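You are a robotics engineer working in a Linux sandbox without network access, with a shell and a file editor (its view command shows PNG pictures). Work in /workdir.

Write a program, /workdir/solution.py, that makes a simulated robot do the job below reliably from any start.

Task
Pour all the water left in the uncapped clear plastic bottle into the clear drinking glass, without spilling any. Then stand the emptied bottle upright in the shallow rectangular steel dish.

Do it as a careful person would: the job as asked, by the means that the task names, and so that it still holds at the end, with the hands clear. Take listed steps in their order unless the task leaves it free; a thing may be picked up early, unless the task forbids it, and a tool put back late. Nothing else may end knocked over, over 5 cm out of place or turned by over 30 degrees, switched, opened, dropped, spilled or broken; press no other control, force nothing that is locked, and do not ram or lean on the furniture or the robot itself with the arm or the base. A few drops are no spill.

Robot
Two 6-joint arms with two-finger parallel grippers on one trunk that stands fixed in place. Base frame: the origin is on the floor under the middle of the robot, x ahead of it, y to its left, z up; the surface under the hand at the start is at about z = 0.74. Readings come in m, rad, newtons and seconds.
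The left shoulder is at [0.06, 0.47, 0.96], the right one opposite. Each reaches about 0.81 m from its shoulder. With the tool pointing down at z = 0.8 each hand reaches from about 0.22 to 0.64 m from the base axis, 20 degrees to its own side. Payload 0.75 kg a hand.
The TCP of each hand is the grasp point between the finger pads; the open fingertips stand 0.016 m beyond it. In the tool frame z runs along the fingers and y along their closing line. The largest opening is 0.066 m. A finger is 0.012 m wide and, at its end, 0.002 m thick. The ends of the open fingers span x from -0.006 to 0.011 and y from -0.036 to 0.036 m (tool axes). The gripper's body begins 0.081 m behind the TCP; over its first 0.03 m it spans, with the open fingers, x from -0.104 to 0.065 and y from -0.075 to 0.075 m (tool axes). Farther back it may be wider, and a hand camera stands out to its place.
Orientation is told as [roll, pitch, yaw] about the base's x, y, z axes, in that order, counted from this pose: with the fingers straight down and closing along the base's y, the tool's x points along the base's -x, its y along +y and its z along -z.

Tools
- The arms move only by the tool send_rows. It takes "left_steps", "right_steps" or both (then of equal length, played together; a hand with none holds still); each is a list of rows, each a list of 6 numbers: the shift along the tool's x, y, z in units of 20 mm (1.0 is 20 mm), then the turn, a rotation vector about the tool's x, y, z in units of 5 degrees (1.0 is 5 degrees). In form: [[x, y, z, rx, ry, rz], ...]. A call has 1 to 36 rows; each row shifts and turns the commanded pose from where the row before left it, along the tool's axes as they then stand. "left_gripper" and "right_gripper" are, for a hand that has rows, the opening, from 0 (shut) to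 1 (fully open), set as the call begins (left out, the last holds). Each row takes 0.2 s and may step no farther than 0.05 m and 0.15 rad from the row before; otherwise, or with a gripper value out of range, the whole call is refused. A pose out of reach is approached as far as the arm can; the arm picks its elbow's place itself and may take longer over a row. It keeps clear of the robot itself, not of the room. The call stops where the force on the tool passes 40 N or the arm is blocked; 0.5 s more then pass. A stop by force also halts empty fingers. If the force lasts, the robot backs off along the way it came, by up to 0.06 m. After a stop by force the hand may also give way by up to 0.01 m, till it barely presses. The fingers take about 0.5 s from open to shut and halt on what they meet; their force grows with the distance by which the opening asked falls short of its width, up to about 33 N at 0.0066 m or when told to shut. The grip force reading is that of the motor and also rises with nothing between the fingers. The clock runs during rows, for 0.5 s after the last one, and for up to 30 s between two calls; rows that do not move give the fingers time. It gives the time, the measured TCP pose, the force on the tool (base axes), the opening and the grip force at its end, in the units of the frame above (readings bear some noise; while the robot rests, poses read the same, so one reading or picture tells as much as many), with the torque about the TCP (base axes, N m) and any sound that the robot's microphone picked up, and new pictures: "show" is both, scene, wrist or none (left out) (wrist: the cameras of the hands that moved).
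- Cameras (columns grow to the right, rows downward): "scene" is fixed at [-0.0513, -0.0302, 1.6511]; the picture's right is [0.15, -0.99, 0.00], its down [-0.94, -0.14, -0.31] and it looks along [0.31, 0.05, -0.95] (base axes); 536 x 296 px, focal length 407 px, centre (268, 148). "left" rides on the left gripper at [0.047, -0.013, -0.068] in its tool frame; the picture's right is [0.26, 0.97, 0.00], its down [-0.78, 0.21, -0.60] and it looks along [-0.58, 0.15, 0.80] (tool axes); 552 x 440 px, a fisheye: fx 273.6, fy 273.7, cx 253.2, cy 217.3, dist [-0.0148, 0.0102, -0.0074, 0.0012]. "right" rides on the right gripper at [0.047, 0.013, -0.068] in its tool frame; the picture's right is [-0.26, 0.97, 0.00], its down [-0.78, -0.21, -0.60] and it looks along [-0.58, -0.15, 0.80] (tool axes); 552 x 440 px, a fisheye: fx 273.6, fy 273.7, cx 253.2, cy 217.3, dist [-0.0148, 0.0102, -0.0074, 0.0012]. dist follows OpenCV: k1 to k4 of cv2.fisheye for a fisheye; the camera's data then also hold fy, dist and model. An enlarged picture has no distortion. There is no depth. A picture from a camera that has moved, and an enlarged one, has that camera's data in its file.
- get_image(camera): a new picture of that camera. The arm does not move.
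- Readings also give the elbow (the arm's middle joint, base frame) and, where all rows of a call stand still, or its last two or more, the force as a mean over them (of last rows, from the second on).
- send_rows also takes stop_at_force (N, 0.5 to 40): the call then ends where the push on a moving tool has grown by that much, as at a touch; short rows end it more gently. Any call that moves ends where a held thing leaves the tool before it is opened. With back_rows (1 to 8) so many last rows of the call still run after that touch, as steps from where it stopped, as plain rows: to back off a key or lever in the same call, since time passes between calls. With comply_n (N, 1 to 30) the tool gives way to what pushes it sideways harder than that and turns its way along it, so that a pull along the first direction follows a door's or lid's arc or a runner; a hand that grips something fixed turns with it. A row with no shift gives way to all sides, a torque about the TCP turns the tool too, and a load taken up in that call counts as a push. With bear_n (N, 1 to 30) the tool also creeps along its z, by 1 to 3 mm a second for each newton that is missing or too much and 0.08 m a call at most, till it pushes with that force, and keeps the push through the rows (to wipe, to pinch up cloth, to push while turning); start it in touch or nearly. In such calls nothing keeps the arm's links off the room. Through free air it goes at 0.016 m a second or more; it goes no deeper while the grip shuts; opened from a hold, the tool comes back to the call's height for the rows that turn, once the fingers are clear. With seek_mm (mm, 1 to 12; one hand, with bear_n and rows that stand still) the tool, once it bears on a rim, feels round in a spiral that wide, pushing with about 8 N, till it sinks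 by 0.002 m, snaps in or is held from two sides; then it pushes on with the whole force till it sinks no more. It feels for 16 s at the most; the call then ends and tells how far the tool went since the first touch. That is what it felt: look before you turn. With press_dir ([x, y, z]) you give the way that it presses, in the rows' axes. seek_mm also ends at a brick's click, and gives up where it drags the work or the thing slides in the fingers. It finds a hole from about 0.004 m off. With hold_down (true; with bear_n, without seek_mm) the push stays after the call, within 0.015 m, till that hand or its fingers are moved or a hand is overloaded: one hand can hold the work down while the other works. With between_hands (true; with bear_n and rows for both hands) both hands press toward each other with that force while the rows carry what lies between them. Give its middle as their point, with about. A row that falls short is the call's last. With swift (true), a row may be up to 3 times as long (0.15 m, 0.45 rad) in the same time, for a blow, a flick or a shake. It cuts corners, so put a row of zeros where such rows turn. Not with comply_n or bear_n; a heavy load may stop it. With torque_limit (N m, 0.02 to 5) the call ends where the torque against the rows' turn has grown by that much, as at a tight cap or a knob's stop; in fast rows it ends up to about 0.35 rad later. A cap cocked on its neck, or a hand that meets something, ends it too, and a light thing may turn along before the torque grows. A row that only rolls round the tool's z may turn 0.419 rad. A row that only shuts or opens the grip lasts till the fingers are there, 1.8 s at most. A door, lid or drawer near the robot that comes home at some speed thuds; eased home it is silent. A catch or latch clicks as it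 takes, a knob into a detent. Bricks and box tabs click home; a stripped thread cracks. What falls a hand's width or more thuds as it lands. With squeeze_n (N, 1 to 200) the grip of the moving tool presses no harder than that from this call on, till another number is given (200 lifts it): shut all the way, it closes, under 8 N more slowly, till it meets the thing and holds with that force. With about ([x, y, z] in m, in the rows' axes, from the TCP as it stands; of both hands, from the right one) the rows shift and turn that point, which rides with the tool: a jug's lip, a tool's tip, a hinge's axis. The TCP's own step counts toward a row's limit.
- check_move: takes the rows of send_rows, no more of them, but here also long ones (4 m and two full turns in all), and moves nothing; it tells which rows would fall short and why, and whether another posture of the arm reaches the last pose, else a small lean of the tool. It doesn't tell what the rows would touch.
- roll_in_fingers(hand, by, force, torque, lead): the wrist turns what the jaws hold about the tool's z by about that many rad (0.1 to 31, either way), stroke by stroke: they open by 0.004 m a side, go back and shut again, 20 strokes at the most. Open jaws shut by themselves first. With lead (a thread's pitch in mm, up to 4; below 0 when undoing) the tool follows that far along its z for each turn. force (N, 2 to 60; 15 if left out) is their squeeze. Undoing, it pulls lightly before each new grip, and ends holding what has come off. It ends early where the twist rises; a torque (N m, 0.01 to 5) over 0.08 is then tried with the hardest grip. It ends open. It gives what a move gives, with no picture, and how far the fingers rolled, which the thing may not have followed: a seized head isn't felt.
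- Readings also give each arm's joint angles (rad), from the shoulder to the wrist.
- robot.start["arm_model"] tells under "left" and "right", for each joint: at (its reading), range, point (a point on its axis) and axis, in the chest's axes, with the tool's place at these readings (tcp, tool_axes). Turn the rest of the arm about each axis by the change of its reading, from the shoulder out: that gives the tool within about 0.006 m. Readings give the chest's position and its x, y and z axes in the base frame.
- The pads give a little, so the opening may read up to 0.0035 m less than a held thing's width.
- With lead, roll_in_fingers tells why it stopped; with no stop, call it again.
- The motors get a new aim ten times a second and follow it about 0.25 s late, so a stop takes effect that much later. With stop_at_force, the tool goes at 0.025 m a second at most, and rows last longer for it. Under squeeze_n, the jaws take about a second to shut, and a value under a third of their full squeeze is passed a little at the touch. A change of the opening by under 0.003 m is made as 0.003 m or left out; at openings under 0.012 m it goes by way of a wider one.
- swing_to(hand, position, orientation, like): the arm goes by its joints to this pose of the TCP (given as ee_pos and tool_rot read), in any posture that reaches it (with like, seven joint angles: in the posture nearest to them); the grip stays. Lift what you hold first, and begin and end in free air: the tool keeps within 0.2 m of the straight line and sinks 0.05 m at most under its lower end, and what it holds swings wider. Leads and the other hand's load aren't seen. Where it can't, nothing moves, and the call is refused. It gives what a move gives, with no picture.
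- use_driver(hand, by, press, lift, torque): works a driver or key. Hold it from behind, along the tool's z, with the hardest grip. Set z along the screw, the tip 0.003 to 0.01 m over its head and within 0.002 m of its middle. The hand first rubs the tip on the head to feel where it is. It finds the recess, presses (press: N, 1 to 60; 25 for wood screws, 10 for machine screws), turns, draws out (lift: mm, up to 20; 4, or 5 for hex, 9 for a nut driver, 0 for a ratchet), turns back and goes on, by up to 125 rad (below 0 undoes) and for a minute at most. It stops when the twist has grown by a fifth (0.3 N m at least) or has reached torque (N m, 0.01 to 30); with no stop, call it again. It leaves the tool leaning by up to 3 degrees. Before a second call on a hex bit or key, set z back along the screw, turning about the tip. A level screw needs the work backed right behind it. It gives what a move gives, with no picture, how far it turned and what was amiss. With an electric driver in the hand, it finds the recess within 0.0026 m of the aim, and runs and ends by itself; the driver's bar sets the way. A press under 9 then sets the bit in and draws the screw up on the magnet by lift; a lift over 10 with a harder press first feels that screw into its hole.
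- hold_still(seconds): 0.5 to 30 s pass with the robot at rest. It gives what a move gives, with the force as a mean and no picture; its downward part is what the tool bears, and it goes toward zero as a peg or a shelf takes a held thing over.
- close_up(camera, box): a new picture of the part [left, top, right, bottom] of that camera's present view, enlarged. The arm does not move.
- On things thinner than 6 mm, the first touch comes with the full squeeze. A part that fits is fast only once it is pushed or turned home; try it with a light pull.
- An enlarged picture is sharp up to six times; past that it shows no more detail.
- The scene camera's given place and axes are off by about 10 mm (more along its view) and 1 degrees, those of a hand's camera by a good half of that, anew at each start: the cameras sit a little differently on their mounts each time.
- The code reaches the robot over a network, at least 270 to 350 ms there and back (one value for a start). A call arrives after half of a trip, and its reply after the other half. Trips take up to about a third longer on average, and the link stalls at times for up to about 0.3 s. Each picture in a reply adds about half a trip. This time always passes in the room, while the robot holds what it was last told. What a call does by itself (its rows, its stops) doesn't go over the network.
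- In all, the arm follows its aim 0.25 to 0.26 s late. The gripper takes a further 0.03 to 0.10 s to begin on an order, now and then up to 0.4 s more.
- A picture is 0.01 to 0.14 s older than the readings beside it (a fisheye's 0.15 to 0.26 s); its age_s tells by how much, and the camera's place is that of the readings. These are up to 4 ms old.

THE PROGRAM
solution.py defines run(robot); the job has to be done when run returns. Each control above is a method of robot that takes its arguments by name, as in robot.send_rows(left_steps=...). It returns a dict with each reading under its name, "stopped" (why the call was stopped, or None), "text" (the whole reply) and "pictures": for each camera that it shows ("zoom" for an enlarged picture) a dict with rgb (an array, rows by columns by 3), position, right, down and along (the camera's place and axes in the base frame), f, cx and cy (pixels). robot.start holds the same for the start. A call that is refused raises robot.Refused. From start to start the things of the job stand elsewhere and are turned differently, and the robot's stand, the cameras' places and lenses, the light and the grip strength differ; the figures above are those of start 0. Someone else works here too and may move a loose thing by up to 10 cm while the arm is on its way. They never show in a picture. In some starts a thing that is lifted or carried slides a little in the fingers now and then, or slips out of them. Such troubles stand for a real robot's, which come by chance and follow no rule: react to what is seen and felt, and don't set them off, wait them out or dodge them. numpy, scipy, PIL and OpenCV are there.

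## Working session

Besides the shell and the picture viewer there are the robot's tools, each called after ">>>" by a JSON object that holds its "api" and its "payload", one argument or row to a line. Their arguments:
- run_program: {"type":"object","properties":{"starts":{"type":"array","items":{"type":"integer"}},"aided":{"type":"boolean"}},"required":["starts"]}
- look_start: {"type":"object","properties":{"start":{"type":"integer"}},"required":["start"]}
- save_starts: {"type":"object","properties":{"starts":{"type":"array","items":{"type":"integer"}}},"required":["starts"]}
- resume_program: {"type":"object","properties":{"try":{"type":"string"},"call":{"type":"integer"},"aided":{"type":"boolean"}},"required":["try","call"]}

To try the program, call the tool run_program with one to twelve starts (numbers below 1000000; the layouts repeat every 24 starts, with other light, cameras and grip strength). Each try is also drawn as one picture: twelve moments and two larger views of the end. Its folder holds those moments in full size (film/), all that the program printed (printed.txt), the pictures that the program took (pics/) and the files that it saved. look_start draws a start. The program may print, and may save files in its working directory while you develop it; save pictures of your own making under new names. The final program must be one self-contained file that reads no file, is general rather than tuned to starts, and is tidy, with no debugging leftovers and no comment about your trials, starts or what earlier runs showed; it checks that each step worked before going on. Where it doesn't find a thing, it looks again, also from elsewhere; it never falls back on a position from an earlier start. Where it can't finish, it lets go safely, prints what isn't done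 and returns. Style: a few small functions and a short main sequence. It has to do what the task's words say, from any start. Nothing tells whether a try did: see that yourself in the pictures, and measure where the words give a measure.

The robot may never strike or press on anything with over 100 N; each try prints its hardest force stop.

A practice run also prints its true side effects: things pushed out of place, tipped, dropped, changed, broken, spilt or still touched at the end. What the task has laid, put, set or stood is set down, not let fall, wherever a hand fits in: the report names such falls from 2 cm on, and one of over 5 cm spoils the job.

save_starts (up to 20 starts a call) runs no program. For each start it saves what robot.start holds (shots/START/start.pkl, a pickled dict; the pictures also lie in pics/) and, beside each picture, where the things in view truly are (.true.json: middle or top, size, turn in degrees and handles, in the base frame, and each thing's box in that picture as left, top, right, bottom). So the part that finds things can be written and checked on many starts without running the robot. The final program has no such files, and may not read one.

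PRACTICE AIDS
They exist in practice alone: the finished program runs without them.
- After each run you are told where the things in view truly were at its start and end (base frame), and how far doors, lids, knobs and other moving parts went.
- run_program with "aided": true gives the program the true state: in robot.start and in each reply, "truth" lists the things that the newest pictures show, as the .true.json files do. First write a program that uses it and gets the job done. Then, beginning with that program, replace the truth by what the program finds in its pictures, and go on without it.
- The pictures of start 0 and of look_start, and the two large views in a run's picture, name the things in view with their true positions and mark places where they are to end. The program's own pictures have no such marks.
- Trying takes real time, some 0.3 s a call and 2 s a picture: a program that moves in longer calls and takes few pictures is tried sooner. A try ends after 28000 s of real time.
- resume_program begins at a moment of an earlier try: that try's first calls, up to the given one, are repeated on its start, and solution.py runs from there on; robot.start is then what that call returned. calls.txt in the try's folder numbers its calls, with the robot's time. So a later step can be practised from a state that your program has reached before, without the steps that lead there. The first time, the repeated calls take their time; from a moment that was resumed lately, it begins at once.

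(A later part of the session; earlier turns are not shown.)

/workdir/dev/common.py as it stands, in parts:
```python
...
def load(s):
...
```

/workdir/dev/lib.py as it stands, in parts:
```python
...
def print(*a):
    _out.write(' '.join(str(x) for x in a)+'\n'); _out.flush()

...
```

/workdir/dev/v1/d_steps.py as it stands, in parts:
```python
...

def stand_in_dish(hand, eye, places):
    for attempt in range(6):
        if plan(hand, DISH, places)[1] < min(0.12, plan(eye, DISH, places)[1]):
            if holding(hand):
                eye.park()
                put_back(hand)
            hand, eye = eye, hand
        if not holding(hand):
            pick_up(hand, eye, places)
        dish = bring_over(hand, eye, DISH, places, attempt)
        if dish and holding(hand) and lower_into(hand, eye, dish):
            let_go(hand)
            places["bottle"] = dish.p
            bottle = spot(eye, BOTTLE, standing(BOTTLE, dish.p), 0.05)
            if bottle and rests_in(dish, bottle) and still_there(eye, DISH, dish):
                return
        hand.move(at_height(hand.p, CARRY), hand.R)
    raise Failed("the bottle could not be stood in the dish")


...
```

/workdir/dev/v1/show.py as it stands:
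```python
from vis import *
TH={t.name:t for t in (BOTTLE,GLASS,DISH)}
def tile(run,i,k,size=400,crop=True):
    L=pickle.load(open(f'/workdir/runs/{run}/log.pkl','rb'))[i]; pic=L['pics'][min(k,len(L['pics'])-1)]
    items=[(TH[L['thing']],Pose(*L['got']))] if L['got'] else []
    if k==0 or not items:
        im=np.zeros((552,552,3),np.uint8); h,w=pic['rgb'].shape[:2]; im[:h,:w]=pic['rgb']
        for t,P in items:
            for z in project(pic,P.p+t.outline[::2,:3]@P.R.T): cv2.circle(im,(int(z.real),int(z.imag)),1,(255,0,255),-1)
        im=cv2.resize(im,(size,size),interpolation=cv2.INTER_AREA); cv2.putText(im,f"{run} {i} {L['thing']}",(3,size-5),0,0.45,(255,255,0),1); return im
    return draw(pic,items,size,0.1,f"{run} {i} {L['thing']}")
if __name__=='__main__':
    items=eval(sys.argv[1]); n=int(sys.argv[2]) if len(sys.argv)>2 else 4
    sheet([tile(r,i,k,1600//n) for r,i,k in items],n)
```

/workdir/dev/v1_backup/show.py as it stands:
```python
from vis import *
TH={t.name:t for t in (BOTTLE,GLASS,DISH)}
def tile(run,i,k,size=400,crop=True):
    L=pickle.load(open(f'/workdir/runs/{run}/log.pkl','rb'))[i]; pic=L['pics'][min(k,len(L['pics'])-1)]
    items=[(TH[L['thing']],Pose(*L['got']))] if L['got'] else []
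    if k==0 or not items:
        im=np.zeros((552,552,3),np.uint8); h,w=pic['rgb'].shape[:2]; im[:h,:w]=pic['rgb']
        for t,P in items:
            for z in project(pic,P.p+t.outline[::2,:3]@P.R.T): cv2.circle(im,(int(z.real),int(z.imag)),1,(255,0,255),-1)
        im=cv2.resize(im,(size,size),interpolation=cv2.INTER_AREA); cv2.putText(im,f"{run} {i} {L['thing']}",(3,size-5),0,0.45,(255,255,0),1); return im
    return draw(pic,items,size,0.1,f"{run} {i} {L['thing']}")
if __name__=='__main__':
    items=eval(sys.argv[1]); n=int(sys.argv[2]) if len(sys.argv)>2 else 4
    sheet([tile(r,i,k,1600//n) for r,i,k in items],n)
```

>>> {"api": "run_program", "payload": {
  "starts": [0,3,4,5,6,7],
  "aided": true
}}

```text
start 0: the program ran to its end; ended at 243 s after 137 calls; force stops 0; side effects: none; picture: runs/011_start0/film.png
truly, at the start (base frame, m): water bottle middle [0.234, 0.071, 0.846], turned 26.0 degrees; tumbler middle [0.38, 0.137, 0.786], turned 155.0 degrees; steel parts dish top [0.256, -0.107, 0.742], turned -5.0 degrees; steel parts dish middle [0.256, -0.107, 0.75], turned -5.0 degrees; cell checker middle [0.53, -0.11, 0.749], turned -90.0 degrees; elevator stick middle [0.582, 0.053, 0.81], turned to 0.0 degrees (shut 0.0, open 26.0); aileron gimbal middle [0.582, 0.053, 0.777], turned to 0.0 degrees (shut 0.0, open 26.0); checker lead middle [0.599, -0.15, 0.743]; radio transmitter middle [0.584, 0.1, 0.768], turned -90.0 degrees; three-cell battery pack middle [0.528, -0.345, 0.754], turned -76.0 degrees; kitchen scale tare button middle [0.479, 0.285, 0.759], slid to -0.0 (shut 0.0, open 0.002); checker plug middle [0.629, -0.206, 0.745], turned 175.0 degrees; rudder gimbal middle [0.582, 0.147, 0.777], turned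 to 0.0 degrees (shut 0.0, open 26.0)
truly, at the end (base frame, m): water bottle middle [0.259, -0.106, 0.849], turned 35.0 degrees; tumbler middle [0.38, 0.137, 0.786], turned 155.0 degrees; steel parts dish top [0.256, -0.107, 0.742], turned -5.0 degrees; steel parts dish middle [0.256, -0.107, 0.75], turned -5.0 degrees; cell checker middle [0.53, -0.11, 0.749], turned -90.0 degrees
truly, parts that move: elevator stick turns from 0 (shut) to 26 (open) degrees: 0 at the start, 0 to 0 on the way, 0 at the end; aileron gimbal turns from 0 (shut) to 26 (open) degrees: 0 at the start, 0 to 0 on the way, 0 at the end; kitchen scale tare button slides from 0 (shut) to 2 (open) mm: -0 at the start, -0 to -0 on the way, -0 at the end; rudder gimbal turns from 0 (shut) to 26 (open) degrees: 0 at the start, 0 to 0 on the way, 0 at the end; steel box latch turns from 0 (shut) to 110 (open) degrees: -0 at the start, -0 to -0 on the way, -0 at the end; throttle stick turns from -26 (shut) to 26 (open) degrees: -26 at the start, -26 to -26 on the way, -26 at the end; transmitter power switch slides from 0 (shut) to 10 (open) mm: 0 at the start, 0 to 0 on the way, 0 at the end; motor hold switch turns from -18 (shut) to 18 (open) degrees: 18 at the start, 18 to 18 on the way, 18 at the end

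start 3: the program ran to its end; ended at 194 s after 113 calls; force stops 0; side effects: none; picture: runs/011_start3/film.png
truly, at the start (base frame, m): water bottle middle [0.405, 0.115, 0.846], turned 62.0 degrees; tumbler middle [0.337, 0.29, 0.786], turned 93.0 degrees; steel parts dish top [0.295, -0.092, 0.742], turned -60.0 degrees; steel parts dish middle [0.295, -0.092, 0.75], turned -60.0 degrees; checker step key middle [0.512, -0.088, 0.759], slid to -0.0 (shut 0.0, open 0.002); cell checker middle [0.53, -0.06, 0.749], turned -90.0 degrees; elevator stick middle [0.582, 0.103, 0.81], turned to 0.0 degrees (shut 0.0, open 26.0); checker lead middle [0.599, -0.1, 0.743]; aileron gimbal middle [0.582, 0.103, 0.777], turned to 0.0 degrees (shut 0.0, open 26.0); three-cell battery pack middle [0.528, -0.296, 0.754], turned -76.0 degrees; radio transmitter middle [0.584, 0.15, 0.768], turned -90.0 degrees; checker plug middle [0.629, -0.156, 0.745], turned 175.0 degrees; four-cell battery pack middle [0.6, -0.281, 0.754], turned -99.0 degrees; kitchen scale tare button middle [0.479, 0.335, 0.759], slid to -0.0 (shut 0.0, open 0.002); rudder gimbal middle [0.582, 0.197, 0.777], turned to 0.0 degrees (shut 0.0, open 26.0)
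truly, at the end (base frame, m): water bottle middle [0.293, -0.091, 0.849], turned 65.0 degrees; tumbler middle [0.337, 0.29, 0.786], turned 93.0 degrees; steel parts dish top [0.295, -0.092, 0.742], turned -60.0 degrees; steel parts dish middle [0.295, -0.092, 0.75], turned -60.0 degrees; checker step key middle [0.512, -0.088, 0.759], slid to -0.0 (shut 0.0, open 0.002); cell checker middle [0.53, -0.06, 0.749], turned -90.0 degrees; elevator stick middle [0.582, 0.103, 0.81], turned to 0.0 degrees (shut 0.0, open 26.0); three-cell battery pack middle [0.528, -0.296, 0.754], turned -76.0 degrees
truly, parts that move: checker step key slides from 0 (shut) to 2 (open) mm: -0 at the start, -0 to -0 on the way, -0 at the end; elevator stick turns from 0 (shut) to 26 (open) degrees: 0 at the start, 0 to 0 on the way, 0 at the end; aileron gimbal turns from 0 (shut) to 26 (open) degrees: 0 at the start, 0 to 0 on the way, 0 at the end; kitchen scale tare button slides from 0 (shut) to 2 (open) mm: -0 at the start, -0 to -0 on the way, -0 at the end; rudder gimbal turns from 0 (shut) to 26 (open) degrees: 0 at the start, 0 to 0 on the way, 0 at the end; steel box latch turns from 0 (shut) to 110 (open) degrees: -0 at the start, -0 to -0 on the way, -0 at the end; steel box lid turns from 0 (shut) to 100 (open) degrees: -0 at the start, -0 to -0 on the way, -0 at the end; throttle stick turns from -26 (shut) to 26 (open) degrees: -26 at the start, -26 to -26 on the way, -26 at the end

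start 4: the program ran to its end; ended at 188 s after 108 calls; force stops 0; side effects: none; picture: runs/011_start4/film.png
truly, at the start (base frame, m): water bottle middle [0.284, -0.064, 0.846], turned 16.0 degrees; tumbler middle [0.326, 0.22, 0.786], turned 84.0 degrees; steel parts dish top [0.461, -0.149, 0.742], turned -125.0 degrees; steel parts dish middle [0.461, -0.149, 0.75], turned -125.0 degrees; kitchen scale tare button middle [0.529, 0.235, 0.759], slid to -0.0 (shut 0.0, open 0.002); lid middle [0.4, 0.4, 0.746], turned -90.0 degrees; throttle stick middle [0.618, 0.097, 0.806], turned to -26.0 degrees (shut -26.0, open 26.0); checker step key middle [0.562, -0.188, 0.759], slid to -0.0 (shut 0.0, open 0.002); cell checker middle [0.58, -0.16, 0.749], turned -90.0 degrees; rudder gimbal middle [0.632, 0.097, 0.777], turned to 0.0 degrees (shut 0.0, open 26.0); elevator stick middle [0.632, 0.003, 0.81], turned to 0.0 degrees (shut 0.0, open 26.0); kitchen scale middle [0.615, 0.29, 0.749], turned -90.0 degrees; radio transmitter middle [0.634, 0.05, 0.768], turned -90.0 degrees; aileron gimbal middle [0.632, 0.003, 0.777], turned to 0.0 degrees (shut 0.0, open 26.0); steel box latch middle [0.745, 0.18, 0.817], turned to -0.0 degrees (shut 0.0, open 110.0); checker lead middle [0.649, -0.2, 0.743]
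truly, at the end (base frame, m): water bottle middle [0.459, -0.153, 0.849], turned -18.0 degrees; tumbler middle [0.326, 0.22, 0.786], turned 84.0 degrees; steel parts dish top [0.461, -0.149, 0.742], turned -125.0 degrees; steel parts dish middle [0.461, -0.149, 0.75], turned -125.0 degrees; throttle stick middle [0.618, 0.097, 0.806], turned to -26.0 degrees (shut -26.0, open 26.0); checker step key middle [0.562, -0.188, 0.759], slid to -0.0 (shut 0.0, open 0.002); cell checker middle [0.58, -0.16, 0.749], turned -90.0 degrees; rudder gimbal middle [0.632, 0.097, 0.777], turned to 0.0 degrees (shut 0.0, open 26.0); radio transmitter middle [0.634, 0.05, 0.768], turned -90.0 degrees; aileron gimbal middle [0.632, 0.003, 0.777], turned to 0.0 degrees (shut 0.0, open 26.0); kitchen scale tare button middle [0.529, 0.235, 0.759], slid to -0.0 (shut 0.0, open 0.002); checker lead middle [0.649, -0.2, 0.743]; three-cell battery pack middle [0.578, -0.395, 0.754], turned -76.0 degrees; checker plug middle [0.679, -0.256, 0.745], turned 175.0 degrees; steel box latch middle [0.745, 0.18, 0.817], turned to -0.0 degrees (shut 0.0, open 110.0); four-cell battery pack middle [0.65, -0.38, 0.754], turned -99.0 degrees
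truly, parts that move: kitchen scale tare button slides from 0 (shut) to 2 (open) mm: -0 at the start, -0 to -0 on the way, -0 at the end; throttle stick turns from -26 (shut) to 26 (open) degrees: -26 at the start, -26 to -26 on the way, -26 at the end; checker step key slides from 0 (shut) to 2 (open) mm: -0 at the start, -0 to -0 on the way, -0 at the end; rudder gimbal turns from 0 (shut) to 26 (open) degrees: 0 at the start, 0 to 0 on the way, 0 at the end; elevator stick turns from 0 (shut) to 26 (open) degrees: 0 at the start, 0 to 0 on the way, 0 at the end; aileron gimbal turns from 0 (shut) to 26 (open) degrees: 0 at the start, 0 to 0 on the way, 0 at the end; steel box latch turns from 0 (shut) to 110 (open) degrees: -0 at the start, -0 to -0 on the way, -0 at the end; transmitter power switch slides from 0 (shut) to 10 (open) mm: 0 at the start, 0 to 0 on the way, 0 at the end

start 5: the program ran to its end; ended at 211 s after 115 calls; force stops 0; side effects: none; picture: runs/011_start5/film.png
truly, at the start (base frame, m): water bottle middle [0.345, 0.07, 0.846], turned -142.0 degrees; tumbler middle [0.412, 0.368, 0.786], turned -103.0 degrees; steel parts dish top [0.293, -0.1, 0.742], turned 161.0 degrees; steel parts dish middle [0.293, -0.1, 0.75], turned 161.0 degrees; cell checker middle [0.58, -0.11, 0.749], turned -90.0 degrees; elevator stick middle [0.632, 0.053, 0.81], turned to 0.0 degrees (shut 0.0, open 26.0); kitchen scale tare button middle [0.529, 0.285, 0.759], slid to -0.0 (shut 0.0, open 0.002); aileron gimbal middle [0.632, 0.053, 0.777], turned to 0.0 degrees (shut 0.0, open 26.0); radio transmitter middle [0.634, 0.1, 0.768], turned -90.0 degrees
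truly, at the end (base frame, m): water bottle middle [0.296, -0.1, 0.849], turned -125.0 degrees; tumbler middle [0.412, 0.368, 0.786], turned -103.0 degrees; steel parts dish top [0.293, -0.1, 0.742], turned 161.0 degrees; steel parts dish middle [0.293, -0.1, 0.75], turned 161.0 degrees
truly, parts that move: elevator stick turns from 0 (shut) to 26 (open) degrees: 0 at the start, 0 to 0 on the way, 0 at the end; kitchen scale tare button slides from 0 (shut) to 2 (open) mm: -0 at the start, -0 to -0 on the way, -0 at the end; aileron gimbal turns from 0 (shut) to 26 (open) degrees: 0 at the start, 0 to 0 on the way, 0 at the end; rudder gimbal turns from 0 (shut) to 26 (open) degrees: 0 at the start, 0 to 0 on the way, 0 at the end; left case latch turns from 0 (shut) to 146 (open) degrees: 146 at the start, 146 to 146 on the way, 146 at the end; steel box latch turns from 0 (shut) to 110 (open) degrees: -0 at the start, -0 to -0 on the way, -0 at the end; checker step key slides from 0 (shut) to 2 (open) mm: -0 at the start, -0 to -0 on the way, -0 at the end; steel box lid turns from 0 (shut) to 100 (open) degrees: -0 at the start, -0 to -0 on the way, -0 at the end

start 6: the program ran to its end; ended at 211 s after 117 calls; force stops 0; side effects: none; picture: runs/011_start6/film.png
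truly, at the start (base frame, m): water bottle middle [0.3, -0.057, 0.846], turned -17.0 degrees; tumbler middle [0.249, 0.08, 0.786], turned 6.0 degrees; steel parts dish top [0.258, -0.24, 0.742], turned -157.0 degrees; elevator stick middle [0.582, 0.003, 0.81], turned to 0.0 degrees (shut 0.0, open 26.0); kitchen scale tare button middle [0.479, 0.235, 0.759], slid to -0.0 (shut 0.0, open 0.002); radio transmitter middle [0.584, 0.05, 0.768], turned -90.0 degrees; rudder gimbal middle [0.582, 0.097, 0.777], turned to 0.0 degrees (shut 0.0, open 26.0); aileron gimbal middle [0.582, 0.003, 0.777], turned to 0.0 degrees (shut 0.0, open 26.0); steel parts dish middle [0.258, -0.24, 0.75], turned -157.0 degrees
truly, at the end (base frame, m): water bottle middle [0.258, -0.239, 0.849], turned -13.0 degrees; tumbler middle [0.249, 0.08, 0.786], turned 6.0 degrees; steel parts dish top [0.258, -0.24, 0.742], turned -157.0 degrees; steel parts dish middle [0.258, -0.24, 0.75], turned -157.0 degrees; cell checker middle [0.53, -0.16, 0.749], turned -90.0 degrees
truly, parts that move: elevator stick turns from 0 (shut) to 26 (open) degrees: 0 at the start, 0 to 0 on the way, 0 at the end; kitchen scale tare button slides from 0 (shut) to 2 (open) mm: -0 at the start, -0 to -0 on the way, -0 at the end; rudder gimbal turns from 0 (shut) to 26 (open) degrees: 0 at the start, 0 to 0 on the way, 0 at the end; aileron gimbal turns from 0 (shut) to 26 (open) degrees: 0 at the start, 0 to 0 on the way, 0 at the end; steel box latch turns from 0 (shut) to 110 (open) degrees: -0 at the start, -0 to -0 on the way, -0 at the end; throttle stick turns from -26 (shut) to 26 (open) degrees: -26 at the start, -26 to -26 on the way, -26 at the end; transmitter power switch slides from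 0 (shut) to 10 (open) mm: 0 at the start, 0 to 0 on the way, 0 at the end; left case latch turns from 0 (shut) to 146 (open) degrees: 146 at the start, 146 to 146 on the way, 146 at the end

start 7: the program ran to its end; ended at 259 s after 146 calls; force stops 0; side effects: none; picture: runs/011_start7/film.png
truly, at the start (base frame, m): water bottle middle [0.325, 0.094, 0.846], turned 8.0 degrees; tumbler middle [0.467, 0.166, 0.786], turned -180.0 degrees; steel parts dish top [0.447, -0.113, 0.742], turned -36.0 degrees; steel parts dish middle [0.447, -0.113, 0.75], turned -36.0 degrees; kitchen scale tare button middle [0.529, 0.285, 0.759], slid to -0.0 (shut 0.0, open 0.002); throttle stick middle [0.618, 0.147, 0.806], turned to -26.0 degrees (shut -26.0, open 26.0); lid middle [0.4, 0.45, 0.746], turned -90.0 degrees; checker step key middle [0.562, -0.138, 0.759], slid to -0.0 (shut 0.0, open 0.002); rudder gimbal middle [0.632, 0.147, 0.777], turned to 0.0 degrees (shut 0.0, open 26.0); cell checker middle [0.58, -0.11, 0.749], turned -90.0 degrees; kitchen scale middle [0.615, 0.34, 0.749], turned -90.0 degrees; radio transmitter middle [0.634, 0.1, 0.768], turned -90.0 degrees; aileron gimbal middle [0.632, 0.053, 0.777], turned to 0.0 degrees (shut 0.0, open 26.0); steel box latch middle [0.745, 0.23, 0.817], turned to -0.0 degrees (shut 0.0, open 110.0); checker lead middle [0.649, -0.15, 0.743]; three-cell battery pack middle [0.578, -0.345, 0.754], turned -76.0 degrees
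truly, at the end (base frame, m): water bottle middle [0.448, -0.11, 0.849], turned 30.0 degrees; tumbler middle [0.467, 0.166, 0.786], turned -180.0 degrees; steel parts dish top [0.447, -0.113, 0.742], turned -36.0 degrees; steel parts dish middle [0.447, -0.113, 0.75], turned -36.0 degrees; checker step key middle [0.562, -0.138, 0.759], slid to -0.0 (shut 0.0, open 0.002); cell checker middle [0.58, -0.11, 0.749], turned -90.0 degrees; aileron gimbal middle [0.632, 0.053, 0.777], turned to 0.0 degrees (shut 0.0, open 26.0); throttle stick middle [0.618, 0.147, 0.806], turned to -26.0 degrees (shut -26.0, open 26.0); three-cell battery pack middle [0.578, -0.345, 0.754], turned -76.0 degrees; radio transmitter middle [0.634, 0.1, 0.768], turned -90.0 degrees; checker lead middle [0.649, -0.15, 0.743]; rudder gimbal middle [0.632, 0.147, 0.777], turned to 0.0 degrees (shut 0.0, open 26.0); four-cell battery pack middle [0.65, -0.33, 0.754], turned -99.0 degrees; checker plug middle [0.679, -0.206, 0.745], turned 175.0 degrees
truly, parts that move: kitchen scale tare button slides from 0 (shut) to 2 (open) mm: -0 at the start, -0 to -0 on the way, -0 at the end; throttle stick turns from -26 (shut) to 26 (open) degrees: -26 at the start, -26 to -26 on the way, -26 at the end; checker step key slides from 0 (shut) to 2 (open) mm: -0 at the start, -0 to -0 on the way, -0 at the end; rudder gimbal turns from 0 (shut) to 26 (open) degrees: 0 at the start, 0 to 0 on the way, 0 at the end; aileron gimbal turns from 0 (shut) to 26 (open) degrees: 0 at the start, 0 to 0 on the way, 0 at the end; steel box latch turns from 0 (shut) to 110 (open) degrees: -0 at the start, -0 to -0 on the way, -0 at the end; transmitter power switch slides from 0 (shut) to 10 (open) mm: 0 at the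 start, 0 to 0 on the way, 0 at the end; elevator stick turns from 0 (shut) to 26 (open) degrees: 0 at the start, 0 to 0 on the way, 0 at the end
```

```bash
cd /workdir/runs; for r in 011_start*; do echo $r; grep -E "spot|still" $r/out.txt | sed 's/   spot //; s/stand_in_dish/sid/; s/None None off None/NONE/' | awk '/still/{printf "[%s %s] ", $4,$5; next} /survey|NONE|find/{print ""; printf "%s ", $0; next} {n=split($0,a,"[][]"); m=split(a[8],b," "); printf "(%s) ", b[m]}' | cut -c1-230; echo; done
```

```text
011_start0

0 survey left bottle NONE [0.15 0.14 0.13 0.13] 1.9s 
1 survey left glass NONE [0.33 0.37 0.4  0.29 0.26 0.24] 1.3s 
2 survey left dish NONE [0.21 0.22 0.21 0.2 ] 2.0s 
3 survey left bottle [0.238 0.065 0.939] [-0.012  0.029  1.   ] off [ 0.005 -0.008  0.019] [0.29 0.26 0.28 0.15 0.5 ] 2.3s 
4 survey left glass [0.385 0.129 0.85 ] [-0.01   0.052  0.999] off [ 0.005 -0.008  0.018] [0.83 0.55 0.38 0.47 0.71] 1.1s 
5 survey left dish NONE [0.39 0.34 0.34 0.4  0.33 0.3 ] 2.8s 
6 survey left dish [ 0.255 -0.121  0.76 ] [0.027 0.024 0.999] off [-0.001 -0.014  0.018] [0.61 0.39 0.38 0.36 0.61] 2.6s 
7 pour/pick_up/find left bottle [0.235 0.063 0.938] [-0.    0.03  1.  ] off [ 0.001 -0.01   0.018] [0.34 0.34 0.23 0.32 0.47] 2.2s [bottle 0.37] (0.68) (0.51) 
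11 pour/bring_over/find left glass [0.382 0.128 0.85 ] [-0.008  0.055  0.998] off [ 0.002 -0.009  0.018] [0.86 0.46 0.45 0.35 0.75] 1.1s [glass 0.72] (0.44) [glass 0.73] (0.42) [glass 0.73] (0.42) [glass 0.73] (0.42) [glass 0.72] 
34 sid/bring_over/find left dish [ 0.25  -0.116  0.754] [0.013 0.007 1.   ] off [-0.006 -0.009  0.012] [0.69 0.37 0.49 0.69 0.71] 1.8s [dish 0.70] (0.53) [dish 0.63] (0.44) [dish 0.64] (0.46) [dish 0.66] (0.46) (0.53) (0.5) [dish 

011_start3

0 survey left bottle NONE [0.24 0.14 0.13 0.14 0.24] 2.4s 
1 survey left glass [0.365 0.286 0.853] [-0.059  0.078  0.995] off [ 0.028 -0.004  0.021] [0.84 0.82 0.52 0.3  0.7 ] 1.1s 
2 survey left dish NONE [0.43 0.31 0.35 0.32 0.25 0.29] 2.9s 
3 survey left bottle [0.421 0.11  0.955] [-0.034  0.079  0.996] off [ 0.019 -0.011  0.035] [0.43 0.42 0.42 0.4  0.56] 2.0s 
4 survey left dish NONE [0.33 0.41 0.31 0.36 0.31 0.31] 2.7s 
5 survey left dish [ 0.302 -0.131  0.781] [-0.01   0.104  0.994] off [ 0.007 -0.039  0.039] [0.7  0.4  0.35 0.31 0.64] 2.2s 
6 pour/pick_up/find right bottle [0.41  0.129 0.926] [-0.022 -0.034  0.999] off [0.006 0.016 0.006] [0.55 0.54 0.54 0.51 0.64] 1.9s [bottle 0.48] (0.55) (0.5) 
10 pour/bring_over/find right glass [0.341 0.318 0.841] [-0.028 -0.067  0.997] off [0.004 0.028 0.009] [0.87 0.38 0.32 0.88 0.74] 0.9s [glass 0.72] (0.61) [glass 0.74] (0.59) [glass 0.73] (0.62) [glass 0.72] (0.63) [glass 0.69] (0
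25 sid/bring_over/find right dish [ 0.306 -0.075  0.739] [-0.028 -0.02   0.999] off [ 0.011  0.017 -0.003] [0.66 0.35 0.36 0.25 0.67] 2.0s [dish 0.45] (0.53) [dish 0.50] (0.54) [dish 0.49] (0.53) (0.56) (0.65) [dish 0.49] 

011_start4

0 survey left bottle NONE [0.16 0.15 0.16 0.15] 1.8s 
1 survey left glass [0.325 0.202 0.835] [0.007 0.028 1.   ] off [-0.001 -0.018  0.003] [0.8  0.33 0.42 0.29 0.69] 1.1s 
2 survey left dish NONE [0.41 0.38 0.41 0.41 0.31 0.31] 2.8s 
3 survey left bottle NONE [0.16 0.16 0.16 0.16] 1.7s 
4 survey left dish NONE [0.45 0.33 0.41 0.31 0.36 0.32] 2.8s 
5 survey left bottle [ 0.278 -0.077  0.927] [0.012 0.008 1.   ] off [-0.007 -0.013  0.007] [0.4  0.36 0.38 0.2  0.53] 2.2s 
6 survey left dish [ 0.453 -0.173  0.741] [0.02  0.024 1.   ] off [-0.008 -0.024 -0.001] [0.67 0.66 0.3  0.35 0.64] 2.6s 
7 pour/pick_up/find left bottle [ 0.275 -0.075  0.924] [0.023 0.004 1.   ] off [-0.011 -0.011  0.004] [0.43 0.41 0.43 0.4  0.59] 2.3s [bottle 0.46] (0.69) (0.6) 
11 pour/bring_over/find left glass [0.321 0.204 0.834] [0.002 0.023 1.   ] off [-0.005 -0.016  0.002] [0.86 0.54 0.54 0.86 0.73] 1.1s [glass 0.71] (0.51) [glass 0.72] (0.53) [glass 0.72] (0.55) [glass 0.69] (0.58) [glass 0.58] (0.
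26 sid/bring_over/find left dish [ 0.448 -0.166  0.741] [0.036 0.011 0.999] off [-0.013 -0.017 -0.001] [0.76 0.49 0.41 0.54 0.75] 2.0s [dish 0.75] (0.53) [dish 0.57] (0.51) (0.53) (0.54) [dish 0.61] 

011_start5

0 survey left bottle NONE [0.16 0.16 0.15 0.14] 1.9s 
1 survey left glass [0.405 0.37  0.827] [0.041 0.017 0.999] off [-0.007  0.002 -0.005] [0.86 0.32 0.32 0.85 0.76] 1.1s 
2 survey left dish NONE [0.44 0.38 0.43 0.32 0.35 0.36] 2.8s 
3 survey left bottle [0.346 0.076 0.918] [ 0.035 -0.002  0.999] off [-0.002  0.006 -0.002] [0.36 0.35 0.32 0.36 0.51] 2.1s 
4 survey left dish NONE [0.38 0.37 0.35 0.34 0.29 0.26] 2.8s 
5 survey left dish NONE [0.43 0.39 0.39 0.41 0.43 0.33] 2.9s 
6 survey right dish NONE [0.63 0.32 0.47 0.3  0.61 0.49] 2.9s 
7 survey right dish [ 0.285 -0.115  0.727] [0.016 0.016 1.   ] off [-0.008 -0.015 -0.015] [0.68 0.34 0.4  0.36 0.7 ] 2.2s 
8 pour/pick_up/find right bottle [0.347 0.055 0.913] [-0.005  0.013  1.   ] off [ 0.002 -0.016 -0.007] [0.54 0.51 0.51 0.51 0.64] 2.0s [bottle 0.49] (0.53) (0.39) 
12 pour/bring_over/find right glass [0.417 0.363 0.829] [-0.023 -0.02   1.   ] off [ 0.005 -0.005 -0.003] [0.86 0.42 0.35 0.27 0.73] 1.0s [glass 0.73] (0.58) [glass 0.73] (0.53) [glass 0.74] (0.61) [glass 0.70] (0.63) [glass 0.57]
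27 sid/bring_over/find right dish [ 0.289 -0.116  0.727] [0.007 0.027 1.   ] off [-0.004 -0.016 -0.015] [0.66 0.33 0.33 0.33 0.7 ] 2.0s [dish 0.67] (0.56) [dish 0.66] (0.59) (0.6) (0.66) [dish 0.62] 

011_start6

0 survey left bottle NONE [0.11 0.09 0.08 0.09] 1.9s 
1 survey left glass NONE [0.38 0.28 0.29 0.36 0.25 0.22] 1.4s 
2 survey left dish NONE [0.42 0.38 0.2  0.23 0.33 0.34] 2.8s 
3 survey left bottle NONE [0.16 0.14 0.3  0.15 0.6 ] 2.1s 
4 survey left glass [0.238 0.061 0.844] [0.014 0.068 0.998] off [-0.011 -0.019  0.012] [0.78 0.41 0.36 0.29 0.73] 1.1s 
5 survey left dish NONE [0.39 0.35 0.41 0.3  0.33 0.35] 2.8s 
6 survey left bottle [ 0.286 -0.065  0.926] [0.038 0.023 0.999] off [-0.017 -0.01   0.006] [0.36 0.34 0.16 0.15 0.53] 2.4s 
7 survey left dish NONE [0.54 0.36 0.32 0.35 0.54 0.29] 2.5s 
8 survey right dish [ 0.265 -0.223  0.751] [-0.048 -0.042  0.998] off [0.007 0.017 0.009] [0.64 0.49 0.41 0.26 0.62] 2.3s 
9 pour/pick_up/find right bottle [ 0.294 -0.051  0.931] [-0.011 -0.046  0.999] off [-0.006  0.009  0.011] [0.5  0.47 0.49 0.49 0.63] 1.8s [bottle 0.46] (0.63) (0.45) 
13 pour/bring_over/find right glass [0.239 0.089 0.838] [ 0.029 -0.063  0.998] off [-0.01   0.009  0.006] [0.78 0.39 0.77 0.76 0.65] 0.9s [glass 0.48] (0.65) [glass 0.67] (0.61) [glass 0.58] (0.45) [glass 0.38] (0.38) [glass 0.49]
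28 sid/bring_over/find right dish [ 0.266 -0.219  0.751] [-0.043 -0.035  0.998] off [0.008 0.021 0.009] [0.64 0.49 0.64 0.65 0.68] 2.1s [dish 0.69] (0.56) [dish 0.60] (0.55) (0.56) (0.64) [dish 0.62] 

011_start7

0 survey left bottle NONE [0.15 0.15 0.14 0.14] 1.9s 
1 survey left glass NONE [0.39 0.42 0.26 0.39 0.29 0.31] 1.3s 
2 survey left dish NONE [0.21 0.2  0.2  0.2 ] 2.2s 
3 survey left bottle [0.324 0.071 0.949] [0.026 0.07  0.997] off [-0.002 -0.028  0.03 ] [0.36 0.33 0.35 0.2  0.5 ] 1.9s 
4 survey left glass [0.461 0.137 0.851] [0.013 0.096 0.995] off [-0.006 -0.029  0.019] [0.84 0.69 0.48 0.82 0.75] 1.1s 
5 survey left dish NONE [0.46 0.36 0.37 0.35 0.33 0.29] 2.5s 
6 survey left dish [ 0.431 -0.149  0.752] [0.05  0.065 0.997] off [-0.016 -0.036  0.01 ] [0.66 0.39 0.37 0.38 0.65] 2.0s 
7 pour/pick_up/find right bottle [0.315 0.097 0.923] [ 0.017 -0.02   1.   ] off [-0.012  0.004  0.003] [0.47 0.45 0.25 0.45 0.59] 1.8s [bottle 0.46] (0.57) (0.42) 
11 pour/pick_up/find right bottle [0.317 0.097 0.922] [ 0.02  -0.014  1.   ] off [-0.012  0.003  0.002] [0.5  0.49 0.47 0.25 0.6 ] 1.7s [bottle 0.45] (0.56) (0.48) 
15 pour/bring_over/find right glass [0.457 0.173 0.821] [-0.008  0.006  1.   ] off [-0.01   0.007 -0.011] [0.75 0.36 0.29 0.32 0.59] 0.9s [glass 0.66] (0.49) [glass 0.65] (0.43) [glass 0.65] (0.45) [glass 0.66] (0.55) [glass 0.67]
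32 sid/bring_over/find right dish [ 0.437 -0.093  0.747] [ 0.012 -0.034  0.999] off [-0.01   0.02   0.005] [0.65 0.36 0.43 0.47 0.69] 2.2s [dish 0.65] (0.55) [dish 0.54] (0.56) [dish 0.55] (0.55) (0.57) (0.61) [dish 0.52] 
```

View /workdir/runs/011_start7/film.png

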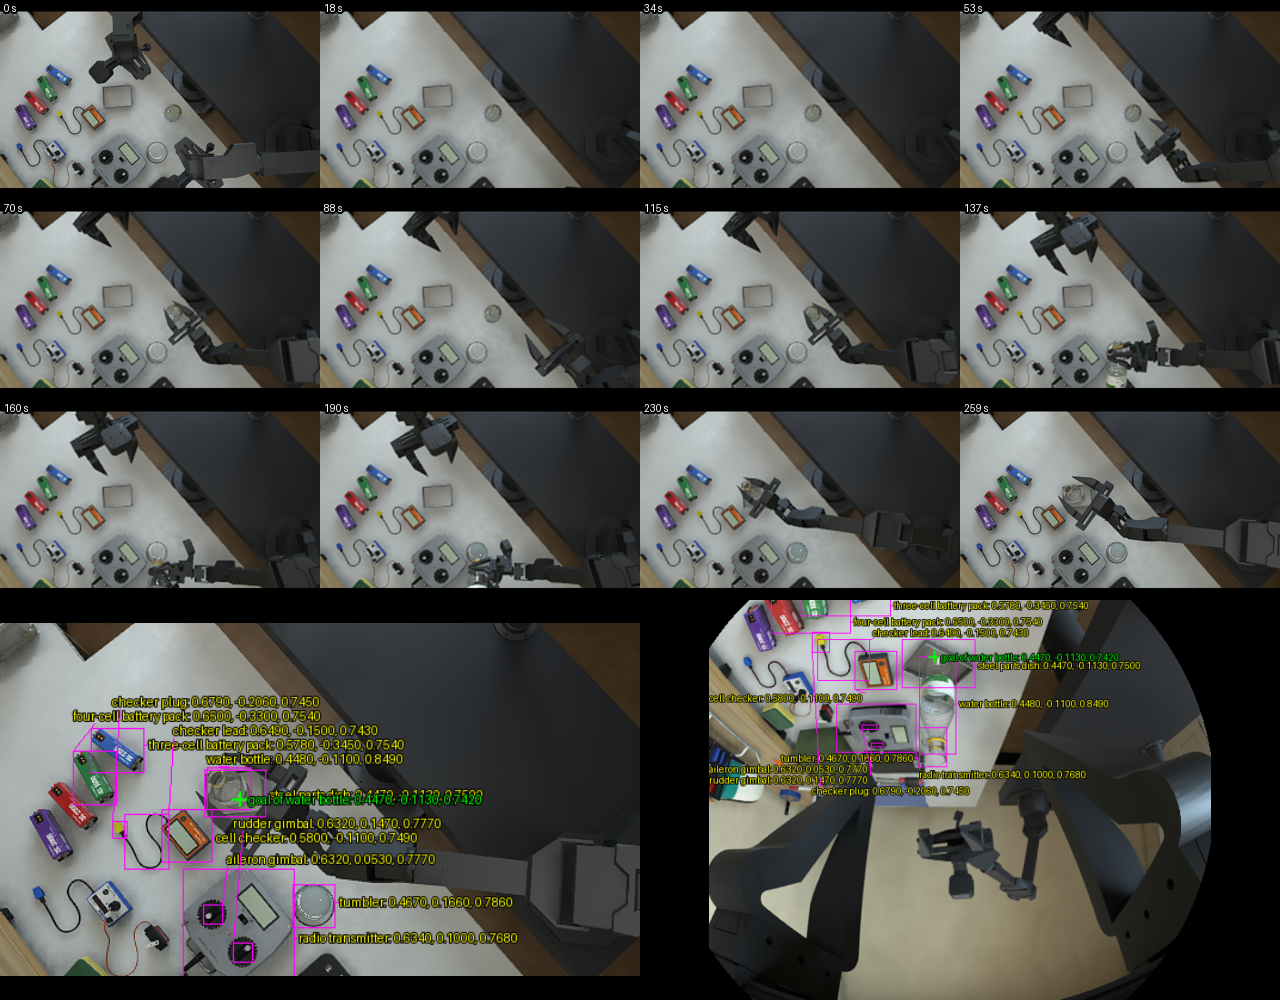

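```bash
cd /workdir/dev/v1; python - <<'E'
import pickle
L=pickle.load(open('/workdir/runs/011_start7/log.pkl','rb'))
for i in (16,23,30): print(L[i]['where'],L[i]['truth']['water bottle'],L[i]['truth']['tumbler'])
E
cut -c1-175 /workdir/runs/011_start0/out.txt | sed -n 32,110p
```

```text
pour/tip_out {'name': 'water bottle', 'centre': [0.498, 0.205, 0.968], 'size': [0.064, 0.064, 0.213], 'yaw': 85.0, 'tilt': 69, 'foot_top_z': [0.892, 1.043]} {'name': 'tumbler', 'centre': [0.467, 0.166, 0.786], 'size': [0.08, 0.078, 0.092], 'yaw': -180.0, 'tilt': 0, 'foot_top_z': [0.74, 0.832]}
pour/tip_out/measure {'name': 'water bottle', 'centre': [0.541, 0.257, 0.911], 'size': [0.064, 0.064, 0.213], 'yaw': 117.0, 'tilt': 84, 'foot_top_z': [0.861, 0.961]} {'name': 'tumbler', 'centre': [0.467, 0.166, 0.786], 'size': [0.08, 0.078, 0.092], 'yaw': -180.0, 'tilt': 0, 'foot_top_z': [0.74, 0.832]}
pour/tip_out {'name': 'water bottle', 'centre': [0.525, 0.239, 0.963], 'size': [0.064, 0.064, 0.213], 'yaw': -156.0, 'tilt': 132, 'foot_top_z': [0.862, 1.065]} {'name': 'tumbler', 'centre': [0.467, 0.166, 0.786], 'size': [0.08, 0.078, 0.092], 'yaw': -180.0, 'tilt': 0, 'foot_top_z': [0.74, 0.832]}
   spot 11 pour/bring_over/find left glass [0.382 0.128 0.85 ] [-0.008  0.055  0.998] off [ 0.002 -0.009  0.018] [0.86 0.46 0.45 0.35 0.75] 1.1s
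  84.2 r pour/tip_out/tip                       [0.403 0.122 1.09 ] w 0.036  [0.388, 0.127, 1.033] 5 0.923 
  89.1 r pour/tip_out/tip                       [0.427 0.106 0.985] w 0.036  [0.469, 0.08, 0.965] 63 0.88 
   still 12 pour/tip_out glass 0.72 
   spot 13 pour/tip_out/measure left bottle [0.413 0.092 1.009] [-0.817  0.387  0.428] off [ 0.004 -0.015  0.012] [0.38 0.37 0.37 0.36 0.44] 1.5s
  94.0 r pour/tip_out/tip                       [0.434 0.129 0.973] w 0.036  [0.478, 0.101, 0.961] 69 0.885 
         err [-1. -1. -4.] lag [-0.044 -0.008]
  95.6 r pour/tip_out/tip                       [0.434 0.13  0.975] w 0.036  [0.479, 0.102, 0.963] 69 0.887 
   still 14 pour/tip_out glass 0.73 
   spot 15 pour/tip_out/measure left bottle [0.425 0.096 0.987] [-0.886  0.358  0.295] off [ 0.01  -0.032 -0.003] [0.28 0.37 0.36 0.2  0.42] 1.5s
 100.7 r pour/tip_out/tip                       [0.43  0.147 0.993] w 0.036  [0.473, 0.12, 0.976] 65 0.894 
 102.2 r pour/tip_out/tip                       [0.429 0.149 0.991] w 0.036  [0.473, 0.121, 0.976] 66 0.896 
   still 16 pour/tip_out glass 0.73 
   spot 17 pour/tip_out/measure left bottle [0.416 0.134 1.015] [-0.846  0.391  0.363] off [ 0.005 -0.015  0.011] [0.27 0.36 0.34 0.34 0.42] 1.5s
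 107.2 r pour/tip_out/tip                       [0.435 0.129 0.968] w 0.0359  [0.479, 0.101, 0.953] 67 0.874 
 108.5 r pour/tip_out/tip                       [0.435 0.129 0.977] w 0.0359  [0.478, 0.101, 0.962] 67 0.882 
 110.0 r pour/tip_out/tip                       [0.435 0.128 0.977] w 0.0359  [0.479, 0.101, 0.962] 67 0.883 
   still 18 pour/tip_out glass 0.73 
   spot 19 pour/tip_out/measure left bottle [0.426 0.09  0.988] [-0.878  0.345  0.333] off [ 0.012 -0.035 -0.004] [0.35 0.36 0.36 0.2  0.42] 1.6s
 115.3 r pour/tip_out/tip                       [0.43  0.15  0.989] w 0.0359  [0.474, 0.122, 0.975] 67 0.895 
 116.8 r pour/tip_out/tip                       [0.43  0.152 0.991] w 0.0359  [0.474, 0.123, 0.976] 66 0.896 
   still 20 pour/tip_out glass 0.72 
   spot 21 pour/tip_out/measure left bottle [0.422 0.118 1.003] [-0.87   0.354  0.343] off [ 0.01  -0.032 -0.003] [0.36 0.36 0.28 0.35 0.42] 1.8s
 121.5 r pour/tip_out/tip                       [0.427 0.151 0.986] w 0.0359  [0.471, 0.123, 0.97] 66 0.889 
 125.1 r pour/tip_out/tip                       [0.431 0.148 0.929] w 0.0359  [0.478, 0.117, 0.932] 82 0.876 
   still 22 pour/tip_out glass 0.74 
   spot 23 pour/tip_out/measure left bottle [0.416 0.142 0.958] [-0.88   0.461  0.115] off [ 0.002 -0.009  0.016] [0.42 0.42 0.24 0.4  0.5 ] 1.5s
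 130.3 r pour/tip_out/tip                       [0.439 0.117 0.911] w 0.0359  [0.486, 0.087, 0.916] 84 0.865 
 134.8 r pour/tip_out/tip                       [0.438 0.117 0.89 ] w 0.035  [0.488, 0.086, 0.906] 92 0.862 
   still 24 pour/tip_out glass 0.71 
   spot 25 pour/tip_out/measure left bottle [0.428 0.1   0.915] [-0.896  0.434 -0.093] off [ 0.006 -0.018  0.009] [0.45 0.42 0.23 0.41 0.52] 1.7s
 139.8 r pour/tip_out/tip                       [0.436 0.124 0.894] w 0.035  [0.485, 0.092, 0.914] 95 0.865 
 144.4 r pour/tip_out/tip                       [0.432 0.126 0.904] w 0.0347  [0.478, 0.094, 0.938] 107 0.869 
   still 26 pour/tip_out glass 0.67 
   spot 27 pour/tip_out/measure left bottle [0.421 0.103 0.922] [-0.84   0.348 -0.417] off [ 0.008 -0.018  0.005] [0.51 0.49 0.48 0.19 0.51] 1.7s
 149.5 r pour/tip_out/tip                       [0.434 0.132 0.91 ] w 0.0346  [0.481, 0.1, 0.938] 102 0.876 
 154.0 r pour/tip_out/tip                       [0.432 0.135 0.915] w 0.0346  [0.475, 0.105, 0.959] 114 0.878 
   still 28 pour/tip_out glass 0.63 
   spot 29 pour/tip_out/measure left bottle [0.419 0.126 0.946] [-0.791  0.418 -0.447] off [ 0.004 -0.01   0.015] [0.53 0.5  0.51 0.18 0.58] 1.7s
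 159.3 r pour/tip_out/tip                       [0.433 0.121 0.905] w 0.0346  [0.473, 0.091, 0.953] 119 0.867 
         err [0. 0. 4.] lag [-0.052 -0.01 ]
 162.5 r pour/tip_out/tip                       [0.429 0.123 0.905] w 0.0346  [0.461, 0.097, 0.965] 131 0.864 
   still 30 pour/tip_out glass 0.62 
   spot 31 pour/tip_out/measure left bottle [0.413 0.116 0.933] [-0.657  0.423 -0.623] off [-0.001 -0.011  0.016] [0.41 0.41 0.4  0.26 0.46] 1.5s
 167.5 r pour/tip_out/tip                       [0.431 0.12  0.91 ] w 0.0346  [0.458, 0.097, 0.975] 137 0.87 
 169.1 r pour/tip_out/tip                       [0.431 0.12  0.91 ] w 0.0346  [0.458, 0.097, 0.976] 137 0.871 
   still 32 pour/tip_out glass 0.62 
   spot 33 pour/tip_out/measure left bottle [0.416 0.115 0.942] [-0.59   0.334 -0.735] off [ 0.002 -0.007  0.02 ] [0.37 0.37 0.35 0.36 0.47] 1.6s
 175.4 r pour/tip_out                           [0.431 0.119 0.911] w 0.0344  [0.458, 0.096, 0.977] 137 0.872 
 176.9 r pour/tip_out/tip                       [0.433 0.118 0.907] w 0.0344  [0.463, 0.093, 0.969] 133 0.867 
 185.1 r pour/tip_out/tip                       [0.41  0.13  1.087] w 0.0344  [0.404, 0.13, 1.027] 3 0.919 
 187.7 l stand_in_dish/bring_over/park/swing    [0.537 0.423 1.204] w 0.066  [0.403, 0.13, 1.029] 3 0.921 
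 191.9 r stand_in_dish/bring_over               [ 0.251 -0.122  1.099] w 0.0343  [0.227, -0.123, 1.033] 6 0.922 
 193.3 r stand_in_dish/bring_over               [ 0.254 -0.123  1.091] w 0.0343  [0.228, -0.125, 1.025] 7 0.914 
 195.3 l stand_in_dish/bring_over/find/watch/swing [0.254 0.114 1.131] w 0.066  [0.228, -0.125, 1.024] 7 0.913 
   spot 34 stand_in_dish/bring_over/find left dish [ 0.25  -0.116  0.754] [0.013 0.007 1.   ] off [-0.006 -0.009  0.012] [0.69 0.37 0.49 0.69 0.71] 1.8s
 201.2 r stand_in_dish/lower_into               [ 0.256 -0.122  0.992] w 0.0343  [0.233, -0.123, 0.929] 7 0.818 
   still 35 stand_in_dish/lower_into dish 0.70 
   spot 36 stand_in_dish/lower_into/measure left bottle [ 0.238 -0.135  1.011] [ 0.136 -0.027  0.99 ] off [-0.004 -0.01   0.009] [0.49 0.47 0.48 0.49 0.53] 1.7s
 206.6 r stand_in_dish/lower_into               [ 0.271 -0.101  0.952] w 0.0338  [0.257, -0.102, 0.888] 1 0.781 
   still 37 stand_in_dish/lower_into dish 0.63 
   spot 38 stand_in_dish/lower_into/measure left bottle [ 0.254 -0.129  0.958] [ 0.001 -0.078  0.997] off [-0.004 -0.021 -0.004] [0.4  0.41 0.38 0.19 0.44] 1.7s
 211.6 r stand_in_dish/lower_into               [ 0.271 -0.086  0.961] w 0.0338  [0.256, -0.093, 0.897] 6 0.787 
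   still 39 stand_in_dish/lower_into dish 0.64 
   spot 40 stand_in_dish/lower_into/measure left bottle [ 0.253 -0.101  0.977] [0.008 0.061 0.998] off [-0.004 -0.013  0.005] [0.42 0.41 0.39 0.2  0.46] 2.2s
 217.0 r stand_in_dish/lower_into               [ 0.27  -0.098  0.954] w 0.0338  [0.254, -0.101, 0.89] 2 0.782 
   still 41 stand_in_dish/lower_into dish 0.66 
   spot 42 stand_in_dish/lower_into/measure left bottle [ 0.251 -0.109  0.972] [0.017 0.022 1.   ] off [-0.004 -0.009  0.008] [0.41 0.41 0.4  0.2  0.46] 1.9s
 222.9 r stand_in_dish/lower_into               [ 0.271 -0.104  0.924] w 0.0338  [0.256, -0.106, 0.861] 2 0.753 
 224.4 r stand_in_dish/lower_into/touch_down    [ 0.272 -0.105  0.919] w 0.0338  [0.257, -0.106, 0.856] 1 0.748 
 225.7 r stand_in_dish/lower_into/touch_down    [ 0.271 -0.105  0.913] w 0.0338  [0.257, -0.106, 0.85] 1 0.742 
 226.9 r stand_in_dish/lower_into/touch_down    [ 0.273 -0.104  0.913] w 0.0337  [0.258, -0.105, 0.85] 1 0.742 
 228.3 r stand_in_dish/lower_into/touch_down    [ 0.274 -0.103  0.912] w 0.0337  [0.259, -0.104, 0.85] 2 0.742 
   spot 43 stand_in_dish/lower_into left bottle [ 0.257 -0.113  0.932] [0.028 0.015 0.999] off [-0.005 -0.01   0.008] [0.5  0.49 0.48 0.45 0.53] 2.1s
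 233.4 r stand_in_dish/let_go/fingers           [ 0.276 -0.103  0.905] w 0.0658  [0.259, -0.106, 0.849] 0 0.743 
 236.0 r stand_in_dish/let_go                   [ 0.285 -0.162  0.917] w 0.0658  [0.259, -0.106, 0.849] 0 0.743 
 238.8 r stand_in_dish/let_go                   [ 0.284 -0.163  1.09 ] w 0.0658  [0.259, -0.106, 0.849] 0 0.743 
   spot 44 stand_in_dish left bottle [ 0.255 -0.111  0.936] [0.015 0.008 1.   ] off [-0.005 -0.006  0.013] [0.44 0.43 0.43 0.43 0.5 ] 1.9s
   still 45 stand_in_dish dish 0.59 
```

```bash
cd /workdir/dev/v1; python show.py "[('011_start0',15,1),('011_start0',17,1),('011_start0',38,1),('011_start0',42,1),('011_start3',12,1),('011_start6',21,1)]" 3
```

```text
(no output)
```

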